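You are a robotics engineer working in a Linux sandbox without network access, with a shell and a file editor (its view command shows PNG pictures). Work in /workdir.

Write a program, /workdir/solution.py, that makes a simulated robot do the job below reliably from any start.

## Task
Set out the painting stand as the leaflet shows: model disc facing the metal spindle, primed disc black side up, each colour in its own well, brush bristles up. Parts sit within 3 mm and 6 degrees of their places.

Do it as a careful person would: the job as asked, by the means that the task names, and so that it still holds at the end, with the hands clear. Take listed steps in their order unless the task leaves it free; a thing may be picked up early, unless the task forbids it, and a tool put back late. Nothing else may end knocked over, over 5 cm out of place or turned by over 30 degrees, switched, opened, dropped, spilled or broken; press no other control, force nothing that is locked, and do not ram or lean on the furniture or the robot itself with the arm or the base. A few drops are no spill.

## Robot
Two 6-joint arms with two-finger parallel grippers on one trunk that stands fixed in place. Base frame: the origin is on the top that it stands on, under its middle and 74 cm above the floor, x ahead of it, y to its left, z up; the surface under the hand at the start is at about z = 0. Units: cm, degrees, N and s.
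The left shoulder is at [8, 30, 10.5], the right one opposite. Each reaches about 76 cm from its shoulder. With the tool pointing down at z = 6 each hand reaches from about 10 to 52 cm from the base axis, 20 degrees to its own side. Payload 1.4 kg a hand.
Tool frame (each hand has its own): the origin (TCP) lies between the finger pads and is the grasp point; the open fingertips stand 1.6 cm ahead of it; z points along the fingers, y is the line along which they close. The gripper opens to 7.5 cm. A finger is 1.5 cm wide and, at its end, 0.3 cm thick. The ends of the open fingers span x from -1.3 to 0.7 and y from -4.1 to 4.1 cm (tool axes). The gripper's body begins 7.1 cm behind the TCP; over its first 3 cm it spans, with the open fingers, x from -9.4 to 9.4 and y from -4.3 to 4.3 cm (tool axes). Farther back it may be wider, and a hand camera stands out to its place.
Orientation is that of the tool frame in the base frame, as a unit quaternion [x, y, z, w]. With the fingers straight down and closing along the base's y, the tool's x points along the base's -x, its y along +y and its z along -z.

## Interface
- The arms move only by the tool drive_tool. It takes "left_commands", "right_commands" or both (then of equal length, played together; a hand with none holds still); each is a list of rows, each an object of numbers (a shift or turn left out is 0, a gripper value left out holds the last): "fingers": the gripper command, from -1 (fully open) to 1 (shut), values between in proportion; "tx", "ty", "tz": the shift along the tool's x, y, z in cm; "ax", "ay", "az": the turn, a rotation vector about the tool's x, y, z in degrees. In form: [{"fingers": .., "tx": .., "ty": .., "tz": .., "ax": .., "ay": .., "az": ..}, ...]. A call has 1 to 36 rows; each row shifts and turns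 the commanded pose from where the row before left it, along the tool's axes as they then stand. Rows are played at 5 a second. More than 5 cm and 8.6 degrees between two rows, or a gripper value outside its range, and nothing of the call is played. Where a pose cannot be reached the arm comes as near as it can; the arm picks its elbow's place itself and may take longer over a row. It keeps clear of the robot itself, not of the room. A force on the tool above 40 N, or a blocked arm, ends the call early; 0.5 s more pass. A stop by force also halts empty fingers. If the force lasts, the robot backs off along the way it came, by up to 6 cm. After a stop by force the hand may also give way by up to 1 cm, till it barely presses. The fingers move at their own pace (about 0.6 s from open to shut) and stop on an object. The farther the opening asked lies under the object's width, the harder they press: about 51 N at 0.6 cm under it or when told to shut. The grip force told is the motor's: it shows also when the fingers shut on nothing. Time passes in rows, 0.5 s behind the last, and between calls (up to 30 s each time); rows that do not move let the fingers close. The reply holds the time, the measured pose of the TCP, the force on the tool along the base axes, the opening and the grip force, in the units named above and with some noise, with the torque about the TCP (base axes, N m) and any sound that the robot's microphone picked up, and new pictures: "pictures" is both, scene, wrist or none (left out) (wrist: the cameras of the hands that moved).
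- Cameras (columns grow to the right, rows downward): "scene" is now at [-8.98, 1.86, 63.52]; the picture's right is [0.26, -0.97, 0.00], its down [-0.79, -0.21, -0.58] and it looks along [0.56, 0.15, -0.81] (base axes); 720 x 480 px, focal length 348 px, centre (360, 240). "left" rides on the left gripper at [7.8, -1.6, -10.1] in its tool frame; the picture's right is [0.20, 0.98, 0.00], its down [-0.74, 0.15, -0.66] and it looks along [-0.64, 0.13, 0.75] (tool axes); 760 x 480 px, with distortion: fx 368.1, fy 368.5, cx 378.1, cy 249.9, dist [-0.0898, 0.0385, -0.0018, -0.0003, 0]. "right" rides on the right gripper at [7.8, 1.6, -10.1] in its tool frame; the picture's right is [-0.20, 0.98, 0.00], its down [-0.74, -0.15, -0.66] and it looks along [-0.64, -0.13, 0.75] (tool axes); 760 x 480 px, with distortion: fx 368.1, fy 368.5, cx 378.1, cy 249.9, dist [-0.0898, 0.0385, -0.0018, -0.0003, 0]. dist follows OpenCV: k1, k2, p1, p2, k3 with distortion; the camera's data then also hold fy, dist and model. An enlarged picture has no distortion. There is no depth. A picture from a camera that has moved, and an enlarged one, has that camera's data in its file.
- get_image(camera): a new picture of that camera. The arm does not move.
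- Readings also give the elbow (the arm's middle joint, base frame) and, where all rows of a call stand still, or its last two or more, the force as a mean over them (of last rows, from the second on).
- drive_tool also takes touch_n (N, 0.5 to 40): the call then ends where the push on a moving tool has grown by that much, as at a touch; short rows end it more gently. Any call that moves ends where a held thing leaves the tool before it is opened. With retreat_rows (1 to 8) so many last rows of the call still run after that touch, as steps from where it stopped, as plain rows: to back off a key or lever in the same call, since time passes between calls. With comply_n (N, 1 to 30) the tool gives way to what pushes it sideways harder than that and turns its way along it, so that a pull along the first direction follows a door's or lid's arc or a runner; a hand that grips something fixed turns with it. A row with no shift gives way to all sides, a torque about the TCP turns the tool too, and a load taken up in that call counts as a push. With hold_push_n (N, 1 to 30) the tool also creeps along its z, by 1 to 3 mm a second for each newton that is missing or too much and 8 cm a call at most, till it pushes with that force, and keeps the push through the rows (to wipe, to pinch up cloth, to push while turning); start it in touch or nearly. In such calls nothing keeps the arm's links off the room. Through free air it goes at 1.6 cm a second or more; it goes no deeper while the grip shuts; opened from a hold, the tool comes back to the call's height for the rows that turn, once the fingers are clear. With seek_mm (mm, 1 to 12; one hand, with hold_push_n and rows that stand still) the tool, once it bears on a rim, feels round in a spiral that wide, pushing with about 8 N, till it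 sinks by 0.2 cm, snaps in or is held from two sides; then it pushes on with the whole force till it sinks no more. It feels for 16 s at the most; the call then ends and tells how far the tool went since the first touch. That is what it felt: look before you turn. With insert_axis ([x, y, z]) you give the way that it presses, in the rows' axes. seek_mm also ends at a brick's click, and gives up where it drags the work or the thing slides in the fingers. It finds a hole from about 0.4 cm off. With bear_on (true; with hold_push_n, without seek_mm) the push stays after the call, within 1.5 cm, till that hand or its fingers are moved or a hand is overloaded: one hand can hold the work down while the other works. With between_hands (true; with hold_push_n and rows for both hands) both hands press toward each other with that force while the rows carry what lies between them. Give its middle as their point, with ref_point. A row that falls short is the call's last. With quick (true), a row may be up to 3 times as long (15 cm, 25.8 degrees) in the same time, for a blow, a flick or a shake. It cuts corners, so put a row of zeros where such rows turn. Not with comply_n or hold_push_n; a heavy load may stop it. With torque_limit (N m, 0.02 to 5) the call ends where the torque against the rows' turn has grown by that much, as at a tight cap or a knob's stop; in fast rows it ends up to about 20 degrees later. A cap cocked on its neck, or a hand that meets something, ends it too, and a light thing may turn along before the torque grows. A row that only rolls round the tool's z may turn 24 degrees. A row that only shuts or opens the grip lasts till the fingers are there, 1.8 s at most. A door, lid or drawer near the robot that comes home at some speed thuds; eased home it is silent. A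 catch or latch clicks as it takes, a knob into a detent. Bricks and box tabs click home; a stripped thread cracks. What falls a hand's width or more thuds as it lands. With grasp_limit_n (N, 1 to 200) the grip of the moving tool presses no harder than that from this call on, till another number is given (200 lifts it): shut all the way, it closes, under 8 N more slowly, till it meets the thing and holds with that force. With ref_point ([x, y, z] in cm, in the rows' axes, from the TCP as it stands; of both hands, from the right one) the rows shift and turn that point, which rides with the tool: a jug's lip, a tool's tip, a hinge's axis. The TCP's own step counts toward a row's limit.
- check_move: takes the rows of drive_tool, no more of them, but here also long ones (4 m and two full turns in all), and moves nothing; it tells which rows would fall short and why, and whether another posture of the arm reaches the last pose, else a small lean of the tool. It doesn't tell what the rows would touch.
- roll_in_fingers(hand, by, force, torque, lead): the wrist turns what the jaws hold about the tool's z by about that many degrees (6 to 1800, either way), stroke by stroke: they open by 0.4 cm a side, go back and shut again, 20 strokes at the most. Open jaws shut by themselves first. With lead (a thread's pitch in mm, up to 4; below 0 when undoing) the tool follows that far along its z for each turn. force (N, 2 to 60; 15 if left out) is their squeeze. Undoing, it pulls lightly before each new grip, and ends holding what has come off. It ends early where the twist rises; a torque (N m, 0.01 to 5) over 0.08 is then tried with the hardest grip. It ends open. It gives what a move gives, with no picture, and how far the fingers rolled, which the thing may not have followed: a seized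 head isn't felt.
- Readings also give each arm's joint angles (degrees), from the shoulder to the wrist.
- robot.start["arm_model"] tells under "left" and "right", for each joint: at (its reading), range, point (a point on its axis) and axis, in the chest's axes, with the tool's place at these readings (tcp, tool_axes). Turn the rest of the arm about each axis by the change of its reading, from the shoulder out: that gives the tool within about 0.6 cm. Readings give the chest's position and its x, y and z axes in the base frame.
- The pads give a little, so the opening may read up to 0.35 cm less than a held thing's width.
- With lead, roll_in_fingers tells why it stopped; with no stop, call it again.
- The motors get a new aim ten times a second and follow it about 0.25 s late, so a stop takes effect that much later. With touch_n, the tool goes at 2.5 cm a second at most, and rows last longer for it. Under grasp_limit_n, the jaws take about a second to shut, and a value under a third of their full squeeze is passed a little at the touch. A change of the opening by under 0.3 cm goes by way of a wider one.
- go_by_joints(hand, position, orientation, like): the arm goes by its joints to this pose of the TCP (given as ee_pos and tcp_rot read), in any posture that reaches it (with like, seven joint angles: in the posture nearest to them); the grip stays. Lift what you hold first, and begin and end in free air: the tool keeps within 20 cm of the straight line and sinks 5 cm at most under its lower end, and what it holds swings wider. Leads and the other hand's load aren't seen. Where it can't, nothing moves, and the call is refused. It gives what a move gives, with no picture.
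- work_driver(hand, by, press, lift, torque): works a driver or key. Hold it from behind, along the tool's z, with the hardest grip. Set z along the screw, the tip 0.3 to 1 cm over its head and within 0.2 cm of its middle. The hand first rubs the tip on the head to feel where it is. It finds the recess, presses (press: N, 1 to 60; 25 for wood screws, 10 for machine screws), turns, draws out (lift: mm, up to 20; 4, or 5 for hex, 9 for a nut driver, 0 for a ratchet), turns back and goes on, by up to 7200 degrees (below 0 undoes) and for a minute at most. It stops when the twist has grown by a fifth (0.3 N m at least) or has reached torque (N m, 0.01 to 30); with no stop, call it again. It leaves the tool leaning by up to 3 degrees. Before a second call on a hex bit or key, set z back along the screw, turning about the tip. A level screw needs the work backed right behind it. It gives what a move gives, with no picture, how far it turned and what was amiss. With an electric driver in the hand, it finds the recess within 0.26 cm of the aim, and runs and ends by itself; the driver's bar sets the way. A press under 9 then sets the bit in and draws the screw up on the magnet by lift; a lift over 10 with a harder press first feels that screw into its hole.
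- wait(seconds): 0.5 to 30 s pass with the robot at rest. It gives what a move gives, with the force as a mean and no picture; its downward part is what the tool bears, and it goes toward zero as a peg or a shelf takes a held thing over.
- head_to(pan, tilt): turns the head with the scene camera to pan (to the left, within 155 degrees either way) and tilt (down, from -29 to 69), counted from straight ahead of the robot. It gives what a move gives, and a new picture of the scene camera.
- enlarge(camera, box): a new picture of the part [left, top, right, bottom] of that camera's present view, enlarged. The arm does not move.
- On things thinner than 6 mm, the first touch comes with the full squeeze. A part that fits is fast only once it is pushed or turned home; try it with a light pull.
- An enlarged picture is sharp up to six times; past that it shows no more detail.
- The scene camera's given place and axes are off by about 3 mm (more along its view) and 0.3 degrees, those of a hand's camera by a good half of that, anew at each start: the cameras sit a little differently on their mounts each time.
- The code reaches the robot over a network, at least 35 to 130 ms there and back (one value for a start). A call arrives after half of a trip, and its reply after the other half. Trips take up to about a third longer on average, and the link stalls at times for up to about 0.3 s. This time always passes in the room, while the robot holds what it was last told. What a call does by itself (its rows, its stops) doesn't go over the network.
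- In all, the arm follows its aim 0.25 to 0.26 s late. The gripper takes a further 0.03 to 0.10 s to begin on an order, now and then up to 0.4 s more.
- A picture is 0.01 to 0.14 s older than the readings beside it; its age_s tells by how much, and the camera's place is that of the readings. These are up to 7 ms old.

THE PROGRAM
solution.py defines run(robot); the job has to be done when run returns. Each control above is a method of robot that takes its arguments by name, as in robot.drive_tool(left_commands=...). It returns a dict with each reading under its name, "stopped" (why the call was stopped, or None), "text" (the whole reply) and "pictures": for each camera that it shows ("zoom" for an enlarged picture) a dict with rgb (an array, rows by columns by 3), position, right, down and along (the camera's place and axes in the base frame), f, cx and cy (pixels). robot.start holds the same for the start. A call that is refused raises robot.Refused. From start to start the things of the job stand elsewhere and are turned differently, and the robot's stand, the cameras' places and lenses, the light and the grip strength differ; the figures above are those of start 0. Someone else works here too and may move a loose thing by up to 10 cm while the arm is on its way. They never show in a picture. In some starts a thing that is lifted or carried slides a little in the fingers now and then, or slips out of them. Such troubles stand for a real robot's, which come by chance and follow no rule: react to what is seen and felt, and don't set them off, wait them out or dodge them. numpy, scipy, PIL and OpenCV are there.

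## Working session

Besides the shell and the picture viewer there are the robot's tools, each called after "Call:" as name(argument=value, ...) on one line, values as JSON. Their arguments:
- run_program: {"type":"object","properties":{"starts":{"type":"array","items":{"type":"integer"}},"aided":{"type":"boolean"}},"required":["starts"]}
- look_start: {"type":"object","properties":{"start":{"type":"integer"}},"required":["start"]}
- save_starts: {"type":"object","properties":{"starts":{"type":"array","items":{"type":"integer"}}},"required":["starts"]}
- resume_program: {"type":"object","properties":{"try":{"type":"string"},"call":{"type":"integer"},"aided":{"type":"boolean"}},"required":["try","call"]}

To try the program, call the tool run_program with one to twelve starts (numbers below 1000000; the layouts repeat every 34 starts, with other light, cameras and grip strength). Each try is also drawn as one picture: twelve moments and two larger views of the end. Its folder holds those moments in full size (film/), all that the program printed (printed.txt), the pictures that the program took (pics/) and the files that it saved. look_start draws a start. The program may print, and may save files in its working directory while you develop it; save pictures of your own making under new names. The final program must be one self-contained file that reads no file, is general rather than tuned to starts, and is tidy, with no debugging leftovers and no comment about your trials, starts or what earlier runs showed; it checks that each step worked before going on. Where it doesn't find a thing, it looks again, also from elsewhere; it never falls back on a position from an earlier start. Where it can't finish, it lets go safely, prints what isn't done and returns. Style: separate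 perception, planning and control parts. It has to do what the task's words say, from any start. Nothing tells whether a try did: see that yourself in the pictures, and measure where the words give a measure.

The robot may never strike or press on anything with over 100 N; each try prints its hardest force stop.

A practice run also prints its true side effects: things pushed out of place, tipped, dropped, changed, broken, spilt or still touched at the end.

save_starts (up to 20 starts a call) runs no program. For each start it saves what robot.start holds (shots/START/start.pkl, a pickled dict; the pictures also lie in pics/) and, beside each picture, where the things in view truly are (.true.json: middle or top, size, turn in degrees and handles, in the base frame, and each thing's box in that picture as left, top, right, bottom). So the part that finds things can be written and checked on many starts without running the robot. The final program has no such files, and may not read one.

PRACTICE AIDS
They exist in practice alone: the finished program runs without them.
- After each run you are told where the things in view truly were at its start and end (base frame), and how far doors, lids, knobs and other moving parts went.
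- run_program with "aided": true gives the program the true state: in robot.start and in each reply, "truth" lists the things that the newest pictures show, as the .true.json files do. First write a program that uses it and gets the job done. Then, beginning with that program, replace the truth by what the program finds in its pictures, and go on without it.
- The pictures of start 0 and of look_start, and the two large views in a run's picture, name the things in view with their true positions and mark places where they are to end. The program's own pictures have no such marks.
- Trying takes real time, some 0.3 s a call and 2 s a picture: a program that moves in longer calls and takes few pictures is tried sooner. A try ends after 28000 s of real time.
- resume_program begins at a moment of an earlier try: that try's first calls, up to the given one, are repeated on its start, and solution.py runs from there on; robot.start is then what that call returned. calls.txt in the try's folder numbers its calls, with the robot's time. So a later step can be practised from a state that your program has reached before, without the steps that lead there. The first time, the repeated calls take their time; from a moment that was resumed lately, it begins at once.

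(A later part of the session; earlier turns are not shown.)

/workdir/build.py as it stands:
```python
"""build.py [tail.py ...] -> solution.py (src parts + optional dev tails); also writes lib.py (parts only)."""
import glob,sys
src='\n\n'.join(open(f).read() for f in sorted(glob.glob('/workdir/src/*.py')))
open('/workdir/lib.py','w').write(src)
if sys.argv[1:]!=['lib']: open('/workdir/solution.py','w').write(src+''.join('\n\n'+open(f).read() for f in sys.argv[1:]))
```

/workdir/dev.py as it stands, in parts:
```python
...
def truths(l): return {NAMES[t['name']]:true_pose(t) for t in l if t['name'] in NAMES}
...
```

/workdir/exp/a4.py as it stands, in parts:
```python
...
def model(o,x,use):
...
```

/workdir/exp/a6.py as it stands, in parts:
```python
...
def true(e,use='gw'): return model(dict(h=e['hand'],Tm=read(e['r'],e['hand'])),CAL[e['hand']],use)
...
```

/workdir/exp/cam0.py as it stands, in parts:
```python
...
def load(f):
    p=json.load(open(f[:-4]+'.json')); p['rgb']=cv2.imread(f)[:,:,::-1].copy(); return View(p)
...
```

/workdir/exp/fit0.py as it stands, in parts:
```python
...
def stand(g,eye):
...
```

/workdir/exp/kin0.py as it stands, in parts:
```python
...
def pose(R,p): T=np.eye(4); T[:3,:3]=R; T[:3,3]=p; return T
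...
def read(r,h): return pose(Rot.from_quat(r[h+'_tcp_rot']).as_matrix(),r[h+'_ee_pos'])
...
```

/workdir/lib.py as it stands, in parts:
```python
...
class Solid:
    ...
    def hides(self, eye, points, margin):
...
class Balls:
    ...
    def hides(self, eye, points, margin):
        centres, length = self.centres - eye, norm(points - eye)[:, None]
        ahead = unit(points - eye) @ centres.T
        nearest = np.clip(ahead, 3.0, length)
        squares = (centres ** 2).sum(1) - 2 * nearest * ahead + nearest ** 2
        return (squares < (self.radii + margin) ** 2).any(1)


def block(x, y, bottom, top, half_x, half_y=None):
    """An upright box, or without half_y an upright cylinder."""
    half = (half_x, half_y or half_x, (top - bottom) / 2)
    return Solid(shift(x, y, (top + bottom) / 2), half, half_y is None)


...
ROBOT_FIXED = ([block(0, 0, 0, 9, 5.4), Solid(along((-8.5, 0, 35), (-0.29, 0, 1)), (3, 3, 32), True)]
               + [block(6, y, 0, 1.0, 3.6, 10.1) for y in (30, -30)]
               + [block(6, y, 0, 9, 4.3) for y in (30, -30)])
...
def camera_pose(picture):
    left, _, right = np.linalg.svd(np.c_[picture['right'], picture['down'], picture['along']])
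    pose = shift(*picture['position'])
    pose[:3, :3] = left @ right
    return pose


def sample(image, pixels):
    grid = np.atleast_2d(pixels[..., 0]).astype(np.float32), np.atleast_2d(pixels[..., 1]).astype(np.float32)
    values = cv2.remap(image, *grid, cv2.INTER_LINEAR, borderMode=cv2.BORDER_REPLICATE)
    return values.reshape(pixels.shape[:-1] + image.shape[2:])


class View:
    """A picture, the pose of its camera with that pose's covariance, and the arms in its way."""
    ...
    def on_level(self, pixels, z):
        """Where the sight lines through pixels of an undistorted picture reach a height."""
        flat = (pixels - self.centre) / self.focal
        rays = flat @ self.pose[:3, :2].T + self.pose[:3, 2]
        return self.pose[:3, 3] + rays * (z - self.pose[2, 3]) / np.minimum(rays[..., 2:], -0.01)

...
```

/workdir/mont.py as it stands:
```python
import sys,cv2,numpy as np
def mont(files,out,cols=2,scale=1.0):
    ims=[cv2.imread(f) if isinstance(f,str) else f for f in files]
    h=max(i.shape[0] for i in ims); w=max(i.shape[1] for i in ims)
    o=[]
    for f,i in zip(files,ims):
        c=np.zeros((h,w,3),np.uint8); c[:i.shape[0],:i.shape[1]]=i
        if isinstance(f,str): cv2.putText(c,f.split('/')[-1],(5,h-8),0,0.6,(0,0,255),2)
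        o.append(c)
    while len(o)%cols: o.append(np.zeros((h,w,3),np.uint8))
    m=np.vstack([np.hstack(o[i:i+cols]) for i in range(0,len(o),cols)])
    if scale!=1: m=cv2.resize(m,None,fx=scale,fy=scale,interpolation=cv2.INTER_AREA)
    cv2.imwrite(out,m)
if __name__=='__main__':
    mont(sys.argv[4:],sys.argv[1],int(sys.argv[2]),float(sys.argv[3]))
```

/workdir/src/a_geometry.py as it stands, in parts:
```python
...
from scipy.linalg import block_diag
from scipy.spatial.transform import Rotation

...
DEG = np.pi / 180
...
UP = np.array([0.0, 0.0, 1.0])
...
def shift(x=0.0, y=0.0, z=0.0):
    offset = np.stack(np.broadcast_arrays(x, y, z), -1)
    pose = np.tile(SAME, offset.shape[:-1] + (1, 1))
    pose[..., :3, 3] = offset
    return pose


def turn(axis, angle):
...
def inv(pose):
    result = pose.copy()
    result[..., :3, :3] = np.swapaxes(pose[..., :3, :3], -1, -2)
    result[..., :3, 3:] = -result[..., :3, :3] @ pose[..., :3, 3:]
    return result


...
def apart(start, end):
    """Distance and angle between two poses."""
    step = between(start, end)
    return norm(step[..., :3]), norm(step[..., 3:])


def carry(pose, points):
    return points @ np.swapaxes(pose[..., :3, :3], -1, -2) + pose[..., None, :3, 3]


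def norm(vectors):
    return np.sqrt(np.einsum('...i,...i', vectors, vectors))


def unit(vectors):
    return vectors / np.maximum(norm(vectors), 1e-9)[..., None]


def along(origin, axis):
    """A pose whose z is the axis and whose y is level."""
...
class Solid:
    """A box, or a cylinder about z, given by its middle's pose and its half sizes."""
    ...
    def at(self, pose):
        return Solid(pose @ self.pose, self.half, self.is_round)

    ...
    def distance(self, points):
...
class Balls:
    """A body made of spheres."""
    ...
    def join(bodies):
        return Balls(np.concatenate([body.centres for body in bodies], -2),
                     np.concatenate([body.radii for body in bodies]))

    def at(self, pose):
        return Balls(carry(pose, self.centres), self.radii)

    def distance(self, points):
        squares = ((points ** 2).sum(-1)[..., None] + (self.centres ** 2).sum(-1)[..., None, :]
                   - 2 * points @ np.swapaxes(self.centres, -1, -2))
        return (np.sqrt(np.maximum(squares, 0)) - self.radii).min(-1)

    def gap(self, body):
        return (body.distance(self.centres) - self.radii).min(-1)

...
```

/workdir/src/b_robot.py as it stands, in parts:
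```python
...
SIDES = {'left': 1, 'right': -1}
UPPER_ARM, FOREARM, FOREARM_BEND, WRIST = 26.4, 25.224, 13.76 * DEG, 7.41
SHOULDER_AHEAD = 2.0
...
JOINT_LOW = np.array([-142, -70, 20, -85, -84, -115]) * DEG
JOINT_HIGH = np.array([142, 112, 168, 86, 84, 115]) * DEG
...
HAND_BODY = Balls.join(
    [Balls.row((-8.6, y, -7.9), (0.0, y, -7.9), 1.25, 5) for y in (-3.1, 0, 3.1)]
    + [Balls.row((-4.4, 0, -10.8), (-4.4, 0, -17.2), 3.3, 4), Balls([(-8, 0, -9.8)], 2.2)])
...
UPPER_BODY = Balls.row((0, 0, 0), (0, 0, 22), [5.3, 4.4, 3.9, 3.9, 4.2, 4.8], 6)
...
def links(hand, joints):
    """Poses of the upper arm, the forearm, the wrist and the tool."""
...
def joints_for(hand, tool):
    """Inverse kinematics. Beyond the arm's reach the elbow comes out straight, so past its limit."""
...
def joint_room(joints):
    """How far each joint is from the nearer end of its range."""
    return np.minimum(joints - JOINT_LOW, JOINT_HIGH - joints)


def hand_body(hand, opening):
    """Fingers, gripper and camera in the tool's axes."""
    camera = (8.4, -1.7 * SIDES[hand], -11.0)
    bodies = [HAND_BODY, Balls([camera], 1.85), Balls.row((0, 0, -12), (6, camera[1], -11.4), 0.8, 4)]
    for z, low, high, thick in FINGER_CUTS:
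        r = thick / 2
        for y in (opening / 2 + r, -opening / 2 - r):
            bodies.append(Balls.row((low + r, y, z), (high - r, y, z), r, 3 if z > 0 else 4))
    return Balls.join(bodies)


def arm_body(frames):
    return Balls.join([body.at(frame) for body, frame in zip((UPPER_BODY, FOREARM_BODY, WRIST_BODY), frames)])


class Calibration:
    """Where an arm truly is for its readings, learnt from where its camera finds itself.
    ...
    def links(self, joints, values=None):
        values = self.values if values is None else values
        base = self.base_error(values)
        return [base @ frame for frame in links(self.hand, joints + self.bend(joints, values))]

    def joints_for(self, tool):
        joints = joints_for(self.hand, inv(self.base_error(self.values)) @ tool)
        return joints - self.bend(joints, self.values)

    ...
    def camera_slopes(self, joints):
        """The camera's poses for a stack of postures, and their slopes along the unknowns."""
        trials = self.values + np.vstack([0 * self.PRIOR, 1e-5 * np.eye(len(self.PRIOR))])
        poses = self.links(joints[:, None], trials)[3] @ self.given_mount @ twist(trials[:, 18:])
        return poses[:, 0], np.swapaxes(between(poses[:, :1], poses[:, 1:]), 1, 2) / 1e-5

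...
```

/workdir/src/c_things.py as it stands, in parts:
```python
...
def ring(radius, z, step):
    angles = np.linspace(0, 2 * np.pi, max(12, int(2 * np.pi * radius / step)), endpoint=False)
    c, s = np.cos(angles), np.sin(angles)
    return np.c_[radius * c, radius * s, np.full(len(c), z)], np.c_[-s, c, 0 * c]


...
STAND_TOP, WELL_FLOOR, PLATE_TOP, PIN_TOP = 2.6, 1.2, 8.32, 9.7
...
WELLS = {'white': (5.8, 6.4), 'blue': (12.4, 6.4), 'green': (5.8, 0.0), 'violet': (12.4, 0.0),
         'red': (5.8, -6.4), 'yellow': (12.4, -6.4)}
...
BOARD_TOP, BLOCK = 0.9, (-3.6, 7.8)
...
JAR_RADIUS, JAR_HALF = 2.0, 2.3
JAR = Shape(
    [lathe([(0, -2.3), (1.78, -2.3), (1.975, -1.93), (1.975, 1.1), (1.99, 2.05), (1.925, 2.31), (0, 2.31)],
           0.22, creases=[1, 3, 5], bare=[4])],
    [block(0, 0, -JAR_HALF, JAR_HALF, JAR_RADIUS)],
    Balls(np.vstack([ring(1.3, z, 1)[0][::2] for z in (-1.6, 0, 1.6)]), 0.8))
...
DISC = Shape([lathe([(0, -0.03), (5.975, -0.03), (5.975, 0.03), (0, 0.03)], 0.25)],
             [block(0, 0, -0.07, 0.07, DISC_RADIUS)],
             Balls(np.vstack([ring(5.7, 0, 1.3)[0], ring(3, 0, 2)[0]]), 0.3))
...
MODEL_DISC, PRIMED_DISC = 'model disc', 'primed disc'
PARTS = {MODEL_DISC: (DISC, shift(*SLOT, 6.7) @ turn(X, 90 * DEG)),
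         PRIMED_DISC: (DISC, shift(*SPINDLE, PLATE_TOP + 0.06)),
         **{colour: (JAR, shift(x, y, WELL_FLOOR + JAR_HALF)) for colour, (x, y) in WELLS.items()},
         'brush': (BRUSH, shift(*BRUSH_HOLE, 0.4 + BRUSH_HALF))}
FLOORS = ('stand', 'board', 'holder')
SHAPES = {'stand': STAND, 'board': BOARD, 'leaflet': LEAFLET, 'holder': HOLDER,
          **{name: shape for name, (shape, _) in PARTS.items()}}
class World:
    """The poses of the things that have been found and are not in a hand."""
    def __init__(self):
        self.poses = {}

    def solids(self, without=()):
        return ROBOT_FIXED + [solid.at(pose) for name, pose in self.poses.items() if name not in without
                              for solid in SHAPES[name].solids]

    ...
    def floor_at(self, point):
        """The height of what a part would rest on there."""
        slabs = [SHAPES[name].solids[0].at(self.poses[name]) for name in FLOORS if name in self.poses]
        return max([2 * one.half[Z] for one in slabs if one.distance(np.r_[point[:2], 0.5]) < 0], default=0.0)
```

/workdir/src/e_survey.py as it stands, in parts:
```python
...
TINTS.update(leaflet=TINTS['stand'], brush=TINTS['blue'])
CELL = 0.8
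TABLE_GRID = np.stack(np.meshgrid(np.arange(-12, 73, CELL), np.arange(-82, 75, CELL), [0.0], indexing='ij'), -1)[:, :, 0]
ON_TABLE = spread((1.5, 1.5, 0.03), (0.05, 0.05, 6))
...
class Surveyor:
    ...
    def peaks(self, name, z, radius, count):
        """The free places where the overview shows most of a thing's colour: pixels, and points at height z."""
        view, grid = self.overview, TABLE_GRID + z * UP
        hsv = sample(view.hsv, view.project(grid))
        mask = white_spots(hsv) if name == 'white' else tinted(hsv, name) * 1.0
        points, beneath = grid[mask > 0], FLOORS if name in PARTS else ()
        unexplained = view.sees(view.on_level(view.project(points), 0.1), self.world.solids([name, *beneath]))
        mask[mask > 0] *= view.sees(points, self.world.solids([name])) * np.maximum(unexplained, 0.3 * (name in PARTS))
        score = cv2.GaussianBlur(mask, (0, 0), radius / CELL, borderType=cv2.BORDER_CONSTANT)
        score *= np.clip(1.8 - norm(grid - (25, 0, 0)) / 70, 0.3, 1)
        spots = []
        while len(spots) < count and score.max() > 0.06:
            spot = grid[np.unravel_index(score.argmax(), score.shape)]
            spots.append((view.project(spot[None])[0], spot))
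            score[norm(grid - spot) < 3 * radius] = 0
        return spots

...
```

```bash
cd /workdir && python3 - <<'E'
f='/workdir/src/e_survey.py'; s=open(f).read()
s=s.replace("""        score *= np.clip(1.8 - norm(grid - (25, 0, 0)) / 70, 0.3, 1)
""","""        score *= np.clip(1.8 - norm(grid - (25, 0, 0)) / 70, 0.3, 1)
        if name in PARTS and 'board' in self.world.poses:
            sides = [self.world.poses[floor][Y, 3] for floor in FLOORS if floor in self.world.poses]
            score *= (grid[..., Y] > min(sides) - STRAY) & (grid[..., Y] < max(sides) + STRAY)
""").replace("CELL = 0.8\n","STRAY = 42  # What lies farther than this to the side of the large things belongs to another job.\nCELL = 0.8\n")
open(f,'w').write(s)
f='/workdir/src/c_things.py'; s=open(f).read()
s=s.replace("""        self.poses = {}

""","""        self.poses, self.room = {}, None

    def fence_in(self):
        \"\"\"Walls may stand anywhere beyond the things of the job, so the arms keep to a box round those.\"\"\"
        places = np.array([pose[:3, 3] for pose in self.poses.values()])
        behind_leaflet = carry(self.poses['leaflet'], np.array([(-21, 19.3, 0), (21, 19.3, 0)]))
        low = np.array([-35, min(-42, places[:, Y].min() - 26), 0])
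        high = np.array([max(*behind_leaflet[:, X], *places[:, X] + 7), max(42, places[:, Y].max() + 26), 75])
        self.room = Solid(shift(*(low + high) / 2), (high - low) / 2)

""")
open(f,'w').write(s)
f='/workdir/src/a_geometry.py'; s=open(f).read()
s=s.replace("from scipy.spatial.transform","from scipy.sparse.csgraph import dijkstra\nfrom scipy.spatial.transform")
open(f,'w').write(s)
E
cat > src/f_planning.py <<'E'
# ======================================================================================
# Planning
# ======================================================================================
# A hold is the tool's pose in a part's axes. A stop is a hand with a hold on the part at a pose;
# where the other hand takes the part over there, it names that hand's hold as its partner.

Stop = namedtuple('Stop', 'cost hand pose hold partner', defaults=[None] * 4)
NO_WAY = Stop(np.inf)
OTHER_HAND = {'left': 'right', 'right': 'left'}
SPINS = turn(Z, np.arange(24) * 15 * DEG)
JOINT_LEVERS = np.array([40, 40, 35, 22, 18, 10])
BACK_OFF, TRAVEL_MARGIN = 5.5, 1.3
SET_DOWN_COST, HAND_OVER_COST, ASKEW_COST = 3.0, 5.0, 30.0


def axial_holds(tilts, heights, short=0.0):
    return [(shift(z=height) @ turn(Y, np.pi - tilt * DEG) @ shift(z=-short), min(abs(tilt), 60) ** 2 / 1600)
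            for tilt in tilts for height in heights]


def rim_holds(radius):
    return [(shift(radius) @ turn(Z, slant * DEG) @ turn(Y, -np.pi / 2) @ turn(Z, side * np.pi / 2), slant ** 2 / 2000)
            for slant in range(-45, 46, 15) for side in (1, -1)]


def spun(*free_steps):
    """Ways to sit that differ by a spin, of which only some match the leaflet."""
    return [(spin, ASKEW_COST * (step not in free_steps)) for step, spin in enumerate(SPINS)]


# Holds and ways to sit, each with a cost; the width between the fingers and their opening round
# it; how deep the part sits in its place, and how high it is lifted.
Handling = namedtuple('Handling', 'holds sittings width opening depth lift')
ANY_SPIN = spun(*range(len(SPINS)))
JAR_HANDLING = Handling(
    axial_holds(range(-30, 51, 10), [1.25]) + axial_holds((-105, -90, -75, -60, 55, 65, 75, 90, 105), (-1.1, 0.9), 0.4),
    ANY_SPIN, 2 * JAR_RADIUS, 5.7, STAND_TOP - WELL_FLOOR, 6.0)
HANDLING = {
    MODEL_DISC: Handling(rim_holds(4.3), spun(0), 0.12, 2.0, 1.9, 3.6),
    PRIMED_DISC: Handling(
        rim_holds(4.85),
        ANY_SPIN + [(shift(z=0.2) @ way @ turn(X, 4 * DEG) @ spin, 1.0) for way in SPINS[::3] for spin in SPINS],
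        0.12, 2.0, PIN_TOP - PLATE_TOP, 3.6),
    'brush': Handling([(hold, 0.0) for hold, _ in axial_holds([*range(-120, -29, 15), *range(30, 121, 15)], (-3, 0, 2.5))],
                      spun(0, 12), 0.85, 3.0, 2.2, 3.8),
    **dict.fromkeys(WELLS, JAR_HANDLING)}


def cheapest(stops):
    return min(stops, key=lambda stop: stop.cost, default=NO_WAY)


def strain(joints):
    """A cost for postures near the joints' limits; beyond them it is infinite."""
    room = joint_room(joints)
    return np.where(room.min(-1) > 0, np.exp(-np.abs(room) / (12 * DEG)).sum(-1), np.inf)


def random_postures(count):
    return np.random.default_rng(0).uniform(JOINT_LOW, JOINT_HIGH, (count, 6))


class Space:
    """What one arm, with its fingers so far open and with a load, has to keep clear of."""

    def __init__(self, arm, room, obstacles, opening, load=None):
        self.model, self.room, self.obstacles = arm.calibration, room, obstacles
        self.hand = Balls.join([hand_body(arm.hand, opening)] + ([load] if load else []))

    def body(self, joints):
        frames = self.model.links(joints)
        return Balls.join([arm_body(frames), self.hand.at(frames[3])])

    def gaps(self, joints):
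        """For a stack of postures: each sphere's distance from the nearest thing, and the least it needs."""
        body = self.body(joints)
        shoulder, upper, hand = 2, len(UPPER_BODY.radii) + 3, len(self.hand.radii)
        centres, radii = body.centres[:, shoulder:], body.radii[shoulder:]
        gaps = np.min([-self.room.distance(centres)] + [thing.distance(centres) for thing in self.obstacles], 0)
        own = Balls(body.centres[:, :upper], body.radii[:upper]).distance(centres[:, -hand:])
        gaps[:, -hand:] = np.minimum(gaps[:, -hand:], own)
        return gaps - radii - 100 * ~steerable(joints)[:, None], 0.15 + 0.25 * np.minimum(radii, 2)

    def slack(self, joints):
        gaps, needs = self.gaps(joints)
        return (gaps - needs).min(-1)

    def tightness(self, joints):
        """A cost for coming close to things; too close, it is infinite."""
        gaps, needs = self.gaps(joints)
        ratio = (gaps / needs).min(-1)
        return np.where(ratio > 1, 3 / np.maximum(ratio, 1), np.inf)

    def path(self, start, goal, margin=TRAVEL_MARGIN):
        """Postures that lead to the goal, from a lazily checked roadmap, or None. The margin tapers at the ends."""
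        ends, rng = np.array([start, goal]), np.random.default_rng(0)
        at_ends = np.minimum(self.slack(ends), margin / 2) - 0.15

        def clear(joints):
            from_ends = norm((joints[:, None] - ends) * JOINT_LEVERS)
            return self.slack(joints) > np.minimum(margin, (at_ends + 0.15 * from_ends).min(1))

        for count in (0, 120, 400):
            share = np.clip(rng.uniform(-0.2, 1.2, (count, 1)), 0, 1)
            nodes = start + share * (goal - start) + rng.normal(size=(count, 6)) * rng.uniform(2, 18, (count, 1)) / JOINT_LEVERS
            nodes = np.vstack([ends, np.clip(nodes, JOINT_LOW, JOINT_HIGH)])
            nodes = nodes[clear(nodes)]
            lengths, checked = norm((nodes[:, None] - nodes) * JOINT_LEVERS) + 2, set()
            for _ in range(4 * count + 2):
                onward = dijkstra(lengths, indices=1, return_predecessors=True)[1]
                route = [0]
                while route[-1] > 1 or len(route) == 1:
                    route.append(onward[route[-1]])
                if route[-1] < 0:
                    break
                a, b = next((leg for leg in zip(route, route[1:]) if leg not in checked), (None, None))
                if a is None:
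                    return nodes[route]
                checked.add((a, b))
                if not clear(np.linspace(nodes[a], nodes[b], int(lengths[a, b] / 1.2) + 2)).all():
                    lengths[a, b] = lengths[b, a] = 0
        return None


def lookouts(space, stand, margin):
    """Postures from which the hand's camera has a good view of the stand."""
    joints = random_postures(150000)
    joints = joints[joint_room(joints).min(1) > 4 * DEG]
    cameras = space.model.links(joints)[3] @ space.model.mount
    sight = (inv(cameras) @ stand)[:, :3, 3]
    good = (unit(sight) @ unit(np.array([0, -0.3, 1])) > 0.92) & (cameras[:, Z, 3] > 0.55 * norm(sight))
    joints, far = joints[good], norm(sight[good])
    free = space.slack(joints) > margin
    return joints[free][np.argsort(far[free])[:80]]


def most_telling(calibration, postures):
    slopes = calibration.camera_slopes(postures)[1]
    return np.linalg.slogdet(slopes @ calibration.cov @ np.swapaxes(slopes, 1, 2) + 2 * calibration.PLAY)[1].argmax()


class Router:
    """Finds how one part gets to its place: directly, by way of the table, or from hand to hand."""

    def __init__(self, world, arms, name):
        self.world, self.name, self.shape, self.handling = world, name, SHAPES[name], HANDLING[name]
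        self.spaces = {hand: Space(arm, world.room, world.solids([name]), self.handling.opening)
                       for hand, arm in arms.items()}
        self.holds = [(hold, cost) for hold, cost in self.handling.holds
                      if all(palm_body(hand).at(hold).gap(self.shape.balls) > 0.3 for hand in SIDES)]
        self.known_finishes = {}

    def costs(self, hand, poses, holds):
        """What it costs to take or to put the part, for stacks of its poses or of holds."""
        space, tools = self.spaces[hand], poses @ holds
        stages = [tools, tools @ shift(z=-BACK_OFF / 2), tools @ shift(z=-BACK_OFF), shift(z=self.handling.lift) @ tools]
        postures = space.model.joints_for(np.array(stages))
        costs, tightness = strain(postures).max(0), np.zeros(len(tools))
        for joints in postures:
            left = np.isfinite(costs + tightness)
            if left.any():
                tightness[left] = np.maximum(tightness[left], space.tightness(joints[left]))
        return costs + tightness

    def takes(self, pose, any_spin):
        """The ways to take the part, the cheapest first; where its spin doesn't matter, one for each hold."""
        holds = np.array([SPINS @ hold for hold, _ in self.holds])
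        stops = []
        for hand in SIDES:
            table = self.costs(hand, pose, holds.reshape(-1, 4, 4)).reshape(len(holds), -1)
            for row, costs, (_, extra) in zip(holds, table, self.holds):
                stops += [Stop(costs[i] + extra, hand, pose, row[i])
                          for i in np.argsort(costs)[:1 if any_spin else None] if np.isfinite(costs[i])]
        return sorted(stops, key=lambda stop: stop.cost)

    def put(self, hand, hold, options):
        if not options:
            return NO_WAY
        poses, extras = (np.array(column) for column in zip(*options))
        costs = self.costs(hand, poses, hold) + extras
        return Stop(costs.min(), hand, poses[costs.argmin()], hold)

    def finish(self, hand, hold):
        key = hand, *np.round(hold[Z] if self.spins_freely else hold.ravel(), 3)
        if key not in self.known_finishes or self.shape is DISC:
            goal = self.world.goal(self.name)
            self.known_finishes[key] = self.put(hand, hold, [(goal @ way, cost) for way, cost in self.handling.sittings])
        return self.known_finishes[key]

    @cached_property
    def spins_freely(self):
        return all(cost < ASKEW_COST for _, cost in self.handling.sittings)

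    @cached_property
    def resting_places(self):
        """Free places where a jar can be stood, each with the cost of going on from there."""
        spots = TABLE_GRID[::3, ::3].reshape(-1, 3)
        spots = spots[(np.abs(spots[:, X] - 28) < 20) & (self.world.room.distance(spots + 30 * UP) < -20)]
        spots[:, Z] = [self.world.floor_at(spot) for spot in spots]
        room = np.min([solid.distance(spots + 4.5 * UP) for solid in self.world.solids([self.name])], 0)
        order = np.argsort(norm(spots - (24, 0, 0)) - 4 * np.minimum(room, 7))
        places = []
        for spot in spots[order][room[order] > 4.4]:
            level = all(self.world.floor_at(point) == spot[Z] <= BOARD_TOP for point in spot + ring(3, 0, 2)[0])
            if len(places) < 14 and level and all(norm(spot - pose[:3, 3]) > 6 for pose, _ in places):
                onward = [stop.cost + self.finish(stop.hand, stop.hold).cost for stop in self.takes(shift(*spot + JAR_HALF * UP), True)]
                places.append((shift(*spot + JAR_HALF * UP), SET_DOWN_COST + min(onward, default=np.inf)))
        return [(pose @ spin, cost) for pose, cost in places if np.isfinite(cost) for spin in SPINS]

    def one_handed(self, hand, hold, limit=np.inf):
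        direct = self.finish(hand, hold)
        if self.shape is not JAR or min(direct.cost, limit) < SET_DOWN_COST + 4:
            return direct
        return cheapest([direct, self.put(hand, hold, self.resting_places)])

    @cached_property
    def meetings(self):
        """For each hand: postures between the arms, and the holds with which it could go on."""
        joints, result = random_postures(60000), {}
        for hand, space in self.spaces.items():
            tools = space.model.links(joints)[3]
            near = np.flatnonzero((np.abs(tools[:, :3, 3] - (30, 0, 24)) < (18, 16, 10)).all(1))
            near = near[space.slack(joints[near]) > 2]
            onward = []
            for hold, extra in self.holds:
                costs = [self.one_handed(hand, spin @ hold).cost for spin in SPINS[:1 if self.spins_freely else None]]
                onward += [(spin @ hold, extra + cost) for spin, cost in zip(SPINS, np.resize(costs, len(SPINS)))]
            result[hand] = joints[near], tools[near], *(np.array(column) for column in zip(*onward))
        return result

    def hand_over(self, hand, hold):
        giver, taker = self.spaces[hand], self.spaces[OTHER_HAND[hand]]
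        (joints, tools), (holds, onward) = self.meetings[hand][:2], self.meetings[OTHER_HAND[hand]][2:]
        holds, onward = holds[np.isfinite(onward)], onward[np.isfinite(onward)]
        gaps = np.min([taker.hand.at(holds @ shift(z=-a)).gap(giver.hand.at(hold @ shift(z=-b)))
                       for a, b in ((0, 0), (3, 0), (0, 3))], 0)
        onward = np.where(gaps > 0.45, onward + 2 / np.maximum(gaps, 0.45), np.inf)
        best = np.argsort(onward)[:min(60, np.isfinite(onward).sum())]
        poses, backed = tools @ inv(hold), shift(z=-BACK_OFF)
        giving, taking = giver.model.joints_for(tools @ backed), taker.model.joints_for(poses[:, None] @ holds[best])
        costs = (np.maximum(strain(joints), strain(giving)) + 0.04 * poses[:, Z, 3])[:, None] + strain(taking) + onward[best]
        for i, j in zip(*np.unravel_index(np.argsort(costs, None)[:min(400, np.isfinite(costs).sum())], costs.shape)):
            mine = np.array([joints[i], joints[i], giving[i]])
            theirs = np.array([taker.model.joints_for(poses[i] @ holds[best[j]] @ backed), taking[i, j], taking[i, j]])
            part = self.shape.balls.at(poses[i])
            if (np.isfinite(strain(theirs)).all() and min(giver.slack(mine).min(), taker.slack(theirs).min()) > 1.5
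                    and min(part.gap(solid) for solid in giver.obstacles) > 3
                    and arm_body(giver.model.links(mine)).gap(taker.body(theirs)).min() > 2.5
                    and arm_body(taker.model.links(theirs)).gap(giver.body(mine)).min() > 2.5):
                return Stop(HAND_OVER_COST + costs[i, j], hand, poses[i], hold, holds[best[j]])
        return NO_WAY

    def next_stop(self, hand, hold, limit=np.inf):
        """Where a hand that holds the part takes it. Ways that cannot beat the limit are not looked for."""
        alone = self.one_handed(hand, hold, limit)
        if min(alone.cost, limit) < HAND_OVER_COST + 5:
            return alone
        return cheapest([alone, self.hand_over(hand, hold)])

    def first_stop(self, avoid=()):
        """How the part is best picked up. Tool poses like those to avoid cost more."""
        stops = self.takes(self.world.poses[self.name], self.spins_freely and not avoid)
        stops = [stop._replace(cost=stop.cost + sum(2 * np.all(np.less(apart(tool, stop.pose @ stop.hold), (2, 0.4)))
                                                    for tool in avoid)) for stop in stops]
        best = cheapest(stop._replace(cost=stop.cost + self.finish(stop.hand, stop.hold).cost) for stop in stops)
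        for rank, stop in enumerate(sorted(stops, key=lambda stop: stop.cost)[:60]):
            if rank < 8 or best.cost > ASKEW_COST:
                onward = self.next_stop(stop.hand, stop.hold, best.cost - stop.cost)
                best = cheapest([best, stop._replace(cost=stop.cost + onward.cost)])
        return best
E
python3 - <<'E'
f='/workdir/src/b_robot.py'; s=open(f).read()
s=s.replace('''def hand_body(hand, opening):
    """Fingers, gripper and camera in the tool's axes."""
    camera = (8.4, -1.7 * SIDES[hand], -11.0)
    bodies = [HAND_BODY, Balls([camera], 1.85), Balls.row((0, 0, -12), (6, camera[1], -11.4), 0.8, 4)]
''','''def steerable(joints):
    """Whether the tool's pose fixes the posture: the wrist is well out from the first axis and not bent back."""
    shoulder, elbow, pitch = np.moveaxis(np.cumsum(joints[..., 1:4], -1), -1, 0)
    out = SHOULDER_AHEAD + UPPER_ARM * np.sin(shoulder) + FOREARM * np.sin(elbow - FOREARM_BEND) + WRIST * np.sin(pitch)
    return (out > 9) & (pitch > 20 * DEG) & (pitch < 260 * DEG)


def palm_body(hand):
    camera = (8.4, -1.7 * SIDES[hand], -11.0)
    return Balls.join([HAND_BODY, Balls([camera], 1.85), Balls.row((0, 0, -12), (6, camera[1], -11.4), 0.8, 4)])


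def hand_body(hand, opening):
    """Gripper, camera and fingers in the tool's axes."""
    bodies = [palm_body(hand)]
''')
open(f,'w').write(s)
E
python3 build.py lib; cat > t5.py <<'E'
from dev import *
import types
def mount(h):
    d=pickle.load(open('shots/0/start.pkl','rb')); P=shift(*d[h+'_ee_pos']); P[:3,:3]=Rotation.from_quat(d[h+'_tcp_rot']).as_matrix(); return inv(P)@camera_pose(d['pictures'][h])
arms={h:types.SimpleNamespace(hand=h,calibration=Calibration(h,mount(h))) for h in SIDES}
def layout(st):
    T={}
    for c in ('left','right','scene'): T.update(truths(json.load(open(f'shots/{st}/pics/000_{c}.true.json'))['things']))
    if 'leaflet' not in T: T['leaflet']=shift(59.5,-18.8 if st==32 else -8.,0.)@turn(Z,-82*DEG)@shift(y=-9.55)
    for n,y in((MODEL_DISC,3.75),(PRIMED_DISC,-3.25)): T[n]=T['holder']@shift(0,y,7.)@turn(X,87*DEG)
    for c in WELLS:
        if .3<T[c][2,2]<.99:
            l=(inv(T['board'])@T[c])[:2,3]; k=abs(l).argmax(); o=T['board'][:3,k]*np.sign(l[k]); T[c]=along(T[c][:3,3],UP+.31*o)
    W=World(); W.poses=T; W.fence_in(); return W
if __name__=='__main__':
  for st in map(int,sys.argv[1:]):
    W=layout(st); out=[]; t0=time.time()
    for n in PARTS:
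        R=Router(W,arms,n); a=R.first_stop(); s=f'{n[:2]} {a.cost:.0f}'
        if np.isfinite(a.cost):
            b=R.next_stop(a.hand,a.hold); s+=a.hand[0].upper()+('h' if b.partner is not None else 't' if apart(b.pose,W.goal(n))[0]>1 else '')
        out.append(s); W.poses[n]=W.goal(n)
    print(st,' '.join(out),f'{time.time()-t0:.0f}s',flush=True)
E
export OMP_NUM_THREADS=1 OPENBLAS_NUM_THREADS=1; (timeout 550 python3 t5.py $(seq 0 2 32) & timeout 550 python3 t5.py $(seq 1 2 31); wait) 2>&1 | sort -n
```

```text
0 mo 33L pr 9Lh wh 2L bl 2L gr 2R vi 2R re 2R ye 2R br 1R 14s
1 mo 32L pr 9Lh wh 5R bl 2R gr 2R vi 3L re 2R ye 3R br 1R 16s
2 mo 4L pr 9Lh wh 2L bl 2R gr 2L vi 2L re 2R ye 2R br 1R 4s
3 mo 1R pr 5R wh 3R bl 2R gr 2R vi 2R re 12Rh ye 2R br 1R 5s
4 mo 32L pr 9Lh wh 3L bl 2L gr 2L vi 2R re 3L ye 3R br 1L 12s
5 mo 33L pr 9Lh wh 2R bl 2R gr 2L vi 13Rh re 3L ye 2R br 1R 17s
6 mo 1L pr 9Lh wh 2R bl 2R gr 2L vi 4R re 3L ye inf br 1R 6s
7 mo 4L pr 5R wh 2L bl 3R gr 2L vi 2L re 5R ye 2R br 1R 3s
8 mo 32L pr 10Lh wh 2L bl 2L gr 2R vi 2R re 2L ye 2R br 1R 11s
9 mo 32L pr 9Lh wh 2L bl 2R gr 2R vi 2R re 2L ye 2L br 1R 14s
10 mo 4L pr 10Lh wh 3L bl 2R gr 2L vi 2R re 2L ye 2R br 1R 3s
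11 mo 3L pr 8Lh wh 2L bl 2L gr 3R vi 3R re 2L ye 2R br 1R 4s
12 mo 4L pr 10Lh wh 2R bl 2R gr 2R vi 3R re 2R ye 2L br 1R 3s
13 mo 3L pr 8Lh wh 13Rh bl 2R gr 2L vi 2L re 3L ye 4R br 1L 7s
14 mo 1R pr 5R wh 2R bl 2R gr 2R vi 2R re 3R ye 2R br 1R 2s
15 mo 4L pr 11Lh wh 2R bl 2R gr 2R vi 2R re 2L ye 2L br 1R 4s
16 mo 2L pr 5L wh 2R bl 2R gr 2L vi 5R re 2R ye 7Lt br 1R 5s
17 mo 34L pr 10Lh wh 2R bl 2L gr 2R vi 2R re 2L ye 2L br 1R 8s
18 mo 32L pr 9Lh wh 12Rh bl 2R gr 2R vi 3L re 2R ye 2R br 1R 19s
19 mo 1R pr 5L wh 2R bl 2R gr 2R vi 2R re 3R ye 2R br 1R 2s
20 mo 1R pr 5L wh 2R bl 2R gr 3R vi 2R re 2R ye 10Lt br 1R 4s
21 mo 1L pr 3L wh 2R bl 2R gr 4R vi 2R re 2R ye 2R br 1R 3s
22 mo 3L pr 8Lh wh 3R bl 2L gr 2R vi 2L re 2L ye 2L br 1L 4s
23 mo 1L pr 3L wh 2R bl 2R gr 2R vi 2R re 2R ye 2R br 1R 2s
24 mo 2L pr 11Lh wh 2R bl 3R gr 2L vi 4L re 5L ye 5L br 1R 3s
25 mo 31L pr 3L wh 2R bl 2R gr 2R vi 3R re 2R ye 2R br 1R 10s
26 mo 3L pr 8Lh wh 3R bl 3L gr 2L vi 2L re 3R ye 2L br 1L 4s
27 mo 3L pr 8Lh wh 2L bl 2L gr 2L vi 2L re 2L ye 2R br 1L 4s
28 mo 3L pr 8Lh wh 3R bl 2L gr 2R vi 2L re 3R ye 2R br 1L 4s
29 mo 32L pr 9Lh wh 2R bl 2R gr 3R vi 2R re 2L ye 2L br 1R 14s
30 mo 33L pr 9Lh wh 3R bl 2R gr 2L vi 2L re 3R ye 2R br 1R 14s
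31 mo 33L pr 9Lh wh 2L bl 2R gr 2L vi 4L re 3R ye 2R br 1R 8s
32 mo 1R pr 3L wh 2R bl 13Rh gr 2R vi 2R re 2R ye 2R br 1R 7s
```

```bash
cd /workdir && cat > t6.py <<'E'
from t5 import *
import lib
W=layout(0); R=Router(W,arms,MODEL_DISC); sp=R.spaces['left']
for nm,P in(('pick',W.poses[MODEL_DISC]),('put',W.goal(MODEL_DISC))):
  for m in (2,4,6,8,10):
    for k in (6,7):
        T=P@SPINS[m]@R.holds[k][0]; q=sp.model.joints_for(np.array([T,T@shift(z=-4),shift(z=3.2)@T]))
        if abs(q[0,5])<2.2: print(nm,m,k,np.degrees(q[0]).round(),np.degrees(q[:,3]).round(),sp.slack(q))
W=layout(6)
for n in PARTS:
    if n=='yellow': break
    W.poses[n]=W.goal(n)
R=Router(W,arms,n); sp=R.spaces['left']
for k in (1,3,5):
    T=W.goal(n)@SPINS@R.holds[k][0]; q=sp.model.joints_for(np.array([T,shift(z=6)@T])); ok=np.isfinite(strain(q).max(0))
    for m in np.flatnonzero(ok)[::3]:
        g,nd=sp.gaps(q[:,m]); print(k,m,np.degrees(q[0,m]).round(),(g-nd).min(1),(g-nd).argmin(1))
E
python3 t6.py
```

```text
pick 2 6 [-15.  29. 107.  76. -54.  55.] [76. 87. 83.] [ 0.43 -0.23  0.73]
pick 2 7 [  -7.   18.  104.   81.  -57. -113.] [81. 94. 88.] [2.22 4.22 4.15]
pick 4 6 [ -4.  12. 106.  70. -29.  80.] [70. 80. 78.] [3.94 5.42 4.9 ]
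pick 4 7 [ 10.   8. 100.  72. -30. -84.] [72. 82. 79.] [3.94 5.42 4.95]
pick 6 6 [14. 10. 97. 76. -0. 99.] [76. 86. 84.] [3.96 5.44 5.04]
pick 6 7 [ 29.  15.  90.  77.  -1. -66.] [77. 87. 85.] [3.96 5.4  5.04]
pick 8 6 [ 32.  22.  84.  92.  25. 121.] [ 92. 102.  99.] [3.94 5.02 4.95]
pick 8 7 [ 43.  33.  77.  91.  22. -49.] [ 91. 102.  98.] [2.27 0.1  2.27]
pick 10 7 [ 50.  56.  64. 111.  37. -29.] [111. 124. 117.] [-3.53 -7.27 -3.53]
put 2 6 [-38.  55.  65. 107. -43.  32.] [107. 119. 112.] [0.25 1.34 2.05]
put 4 6 [-31.  32.  79.  86. -25.  55.] [86. 96. 93.] [4.71 4.58 4.73]
put 4 7 [ -21.   22.   83.   86.  -28. -113.] [86. 97. 94.] [5.16 5.04 5.14]
put 6 6 [-17.  17.  88.  75.  -0.  73.] [75. 84. 82.] [5.37 5.35 5.36]
put 6 7 [ -3.  14.  93.  74.  -0. -93.] [74. 83. 81.] [5.5  5.49 5.5 ]
put 8 6 [ 1. 14. 94. 73. 30. 91.] [73. 83. 80.] [5.49 5.46 5.49]
put 8 7 [ 14.  20.  97.  72.  29. -74.] [72. 82. 79.] [5.26 5.24 5.31]
put 10 6 [ 17.  27.  92.  88.  56. 121.] [ 88. 100.  94.] [1.41 3.41 4.61]
put 10 7 [ 23.  38.  94.  83.  53. -49.] [83. 94. 89.] [-0.35  1.65  2.85]
1 6 [-30. -30. 151.  71. -17.  57.] [-3.26 -2.04] [98 80]
1 9 [ -9. -13. 141.  69. -11.  33.] [-1.46 -0.19] [72 67]
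1 12 [ 13.  -5. 135.  70.  -4.  10.] [-1.49 -0.18] [35 35]
1 15 [ 35.  -5. 135.  70.   4. -11.] [-1.27  1.27] [72 42]
1 18 [ 57. -14. 141.  69.  11. -34.] [-0.87 -0.24] [95 63]
3 6 [ -1. -41. 149.  73.   0.  87.] [-3.59 -1.56] [98 80]
3 9 [  5. -32. 145.  67.   0.  48.] [-2.17 -0.5 ] [99 75]
3 12 [ 17. -27. 143.  64.   0.  15.] [-4.02 -0.76] [35 35]
3 15 [ 30. -27. 143.  64.  -0. -17.] [-0.72  1.62] [35 63]
3 18 [ 42. -32. 145.  67.  -0. -50.] [-2.28 -0.56] [95 71]
5 8 [ 32. -40. 147.  73.  20.  90.] [-3.11 -1.07] [99 83]
5 11 [ 29. -49. 150.  64.  13.  40.] [-2.14  0.34] [19 83]
5 14 [ 22. -52. 151.  61.  -3.  -9.] [-103.22 -100.93] [35 35]
5 17 [ 16. -46. 149.  67. -17. -59.] [-2.9  -0.48] [95 79]
```

```bash
cd /workdir && cat > t7.py <<'E'
from dev import *
ims=[]
def rd(d,h): P=shift(*d[h+'_ee_pos']); P[:3,:3]=Rotation.from_quat(d[h+'_tcp_rot']).as_matrix(); return joints_for(h,P)
def ov(p,qs,box,k):
    v=View(p,camera_pose(p),0,[]); x,y=np.meshgrid(np.arange(box[0],box[2],1/k),np.arange(box[1],box[3],1/k)); u=np.stack([x,y],-1)
    im=sample(v.rgb,u)[:,:,::-1].copy(); P=v.on_level(u,0.).reshape(-1,3)
    for bodies,col in (([arm_body(links(h,q)) for h,q in qs.items()],(0,255,0)),(ROBOT_FIXED,(0,0,255))):
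        m=np.any([b.hides(v.pose[:3,3],P,0) for b in bodies],0).reshape(x.shape).astype(np.uint8)
        cv2.drawContours(im,cv2.findContours(m,cv2.RETR_LIST,cv2.CHAIN_APPROX_NONE)[0],-1,col,1)
    ims.append(im)
d=pickle.load(open('shots/22/start.pkl','rb')); ov(d['pictures']['scene'],{h:rd(d,h) for h in SIDES},(150,20,450,380),2)
d=pickle.load(open('shots/25/start.pkl','rb')); ov(d['pictures']['scene'],{h:rd(d,h) for h in SIDES},(300,100,600,460),2)
L={e['tag']:e for e in pickle.load(open(f'runs/007_start47/log.pkl','rb'))}
ov(L['scene']['r']['pictures']['scene'],{h:np.array([0,-35,105,20,0,0])*DEG for h in SIDES},(0,0,300,360),2)
mont(ims,'v/m.png',3)
E
python3 t7.py
```

```text
(no output)
```

View /workdir/v/m.png

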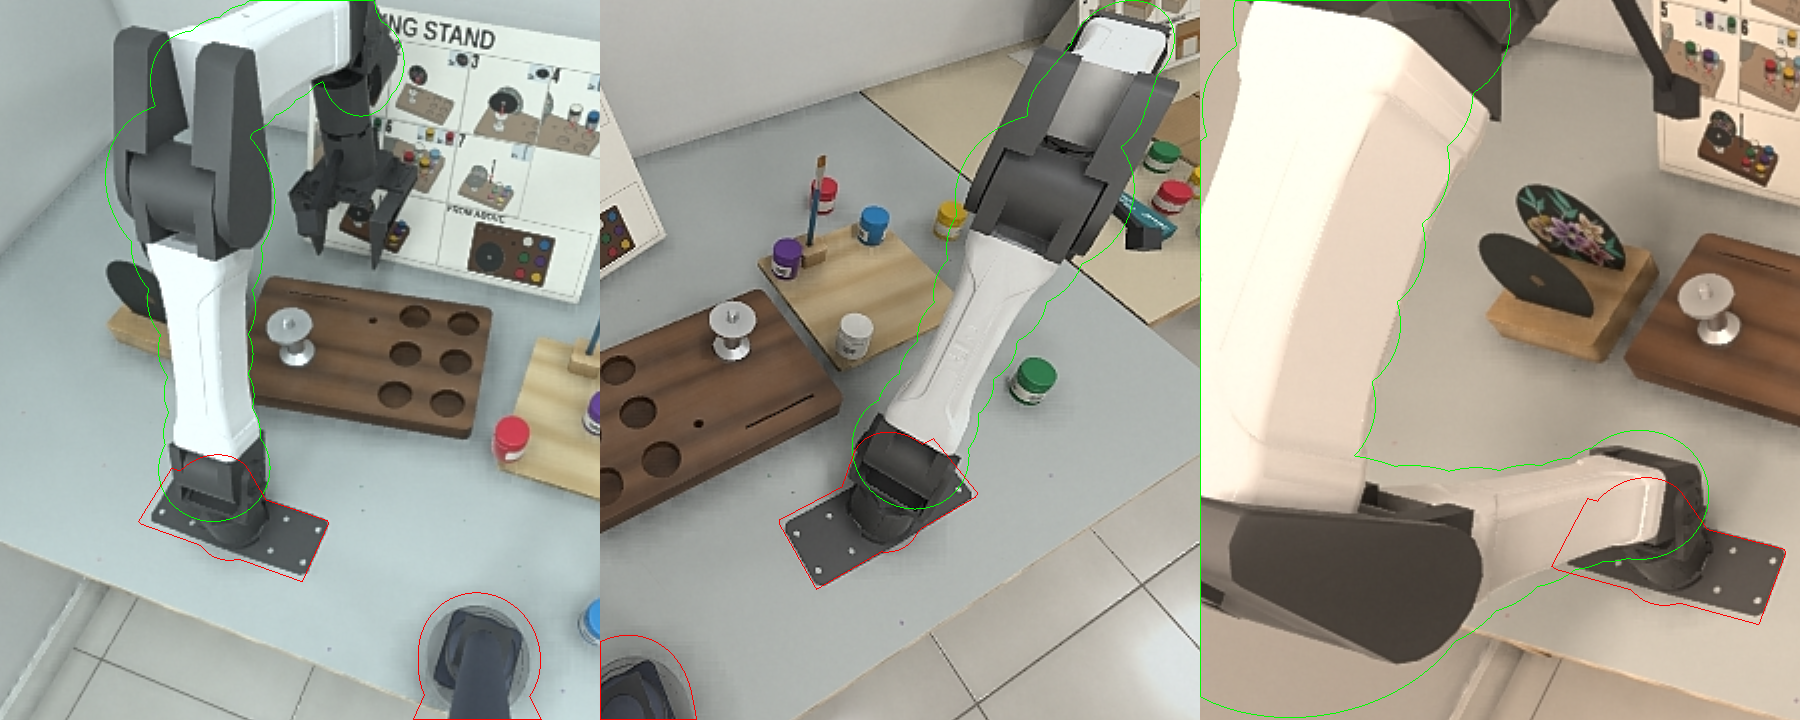

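```bash
cd /workdir && cat > ed.py <<'E'
def ed(f,*pairs):
    import glob; f=glob.glob(f'/workdir/src/{f}_*.py')[0] if len(f)==1 else f; s=open(f).read()
    for a,b in zip(pairs[::2],pairs[1::2]):
        if '<...>' in a:
            p,q=a.split('<...>'); i=s.index(p); j=s.index(q,i+len(p)); s=s[:i]+b+s[j:]
        else:
            assert a in s,a; s=s.replace(a,b)
    open(f,'w').write(s)
E
python3 - <<'E'
from ed import ed
ed('b',"FOREARM_BODY = <...>ROBOT_FIXED","""FOREARM_BODY = Balls.join([Balls([(0, 0, 0)], 5.8), Balls.row((-6, -2.3, 3.5), (-6, 2.3, 3.5), 3.3, 2),
                           Balls.row((-4.5, 0, 5), (-0.8, 0, 22), 3.7, 6)])
UPPER_BODY = Balls.join([Balls.row((0, -1.3, 0), (0, 1.3, 0), 3.9, 2),
                         Balls.row((0, 0, 4.4), (0, 0, 22), [4.0, 3.4, 3.4, 3.9, 4.6], 5)])
""","block(6, y, 0, 9, 4.3)","block(6, y, 0, 9, 3.7)","168, 86, 84, 115","168, 86.5, 85, 115","-85, -84, -115","-85, -85, -115")
ed('f',"2, len(UPPER_BODY.radii) + 3,","3, len(UPPER_BODY.radii) + 5,","BACK_OFF, TRAVEL_MARGIN = 5.5, 1.3","TRAVEL_MARGIN = 1.3",
"opening depth lift')","opening depth lift back_off')","how deep the part sits in its place, and how high it is lifted.","how deep the part sits in its place, how high it is lifted, and how far the open hand backs off.",
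"WELL_FLOOR, 6.0)","WELL_FLOOR, 5.5, 5.5)","0.12, 2.0, 1.9, 3.6)","0.12, 3.2, 1.9, 3.0, 3.8)","0.12, 2.0, PIN_TOP - PLATE_TOP, 3.6)","0.12, 3.2, PIN_TOP - PLATE_TOP, 3.0, 3.6)","3.0, 2.2, 3.8)","3.6, 2.2, 3.4, 4.5)",
"space, tools = self.spaces[hand], poses @ holds","space, tools, back = self.spaces[hand], poses @ holds, self.handling.back_off","-BACK_OFF / 2), tools @ shift(z=-BACK_OFF)","-back / 2), tools @ shift(z=-back)","-BACK_OFF","-self.handling.back_off")
E
python3 build.py lib; export OMP_NUM_THREADS=1 OPENBLAS_NUM_THREADS=1; (timeout 550 python3 t5.py 0 1 4 5 6 8 9 & timeout 550 python3 t5.py 17 18 25 29 30 31; wait) 2>&1 | sort -n
```

```text
0 mo 3L pr 9Lh wh 2L bl 2L gr 2R vi 2R re 2R ye 2R br 1R 5s
1 mo 3L pr 9Lh wh 5R bl 2R gr 2R vi 2L re 2R ye 2R br 1R 5s
4 mo 2L pr 8Lh wh 3L bl 2L gr 2L vi 2R re 3L ye 3R br 1R 5s
5 mo 3L pr 8Lh wh 2R bl 2R gr 2L vi 13Rh re 3L ye 2R br 1R 8s
6 mo 1L pr 5L wh 2R bl 2R gr 2L vi 3R re 3L ye 3L br 1R 3s
8 mo 3L pr 9Lh wh 2L bl 2L gr 2R vi 2R re 2L ye 2R br 1R 5s
9 mo 3L pr 9Lh wh 2L bl 2R gr 2R vi 2R re 2L ye 2L br 1R 5s
17 mo 3L pr 9Lh wh 2R bl 2L gr 2R vi 2R re 2L ye 2L br 1R 5s
18 mo 3L pr 9Lh wh 12Rh bl 2R gr 2R vi 3L re 2R ye 2R br 1R 8s
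25 mo 13Lh pr 3L wh 2R bl 2R gr 2R vi 3R re 2R ye 2R br 1R 13s
29 mo 3L pr 9Lh wh 2R bl 2R gr 3R vi 2R re 2L ye 2L br 1R 4s
30 mo 3L pr 9Lh wh 3R bl 2R gr 2L vi 2L re 3R ye 2R br 1R 4s
31 mo 3L pr 9Lh wh 2L bl 2R gr 2L vi 4L re 3R ye 2R br 1R 3s
```

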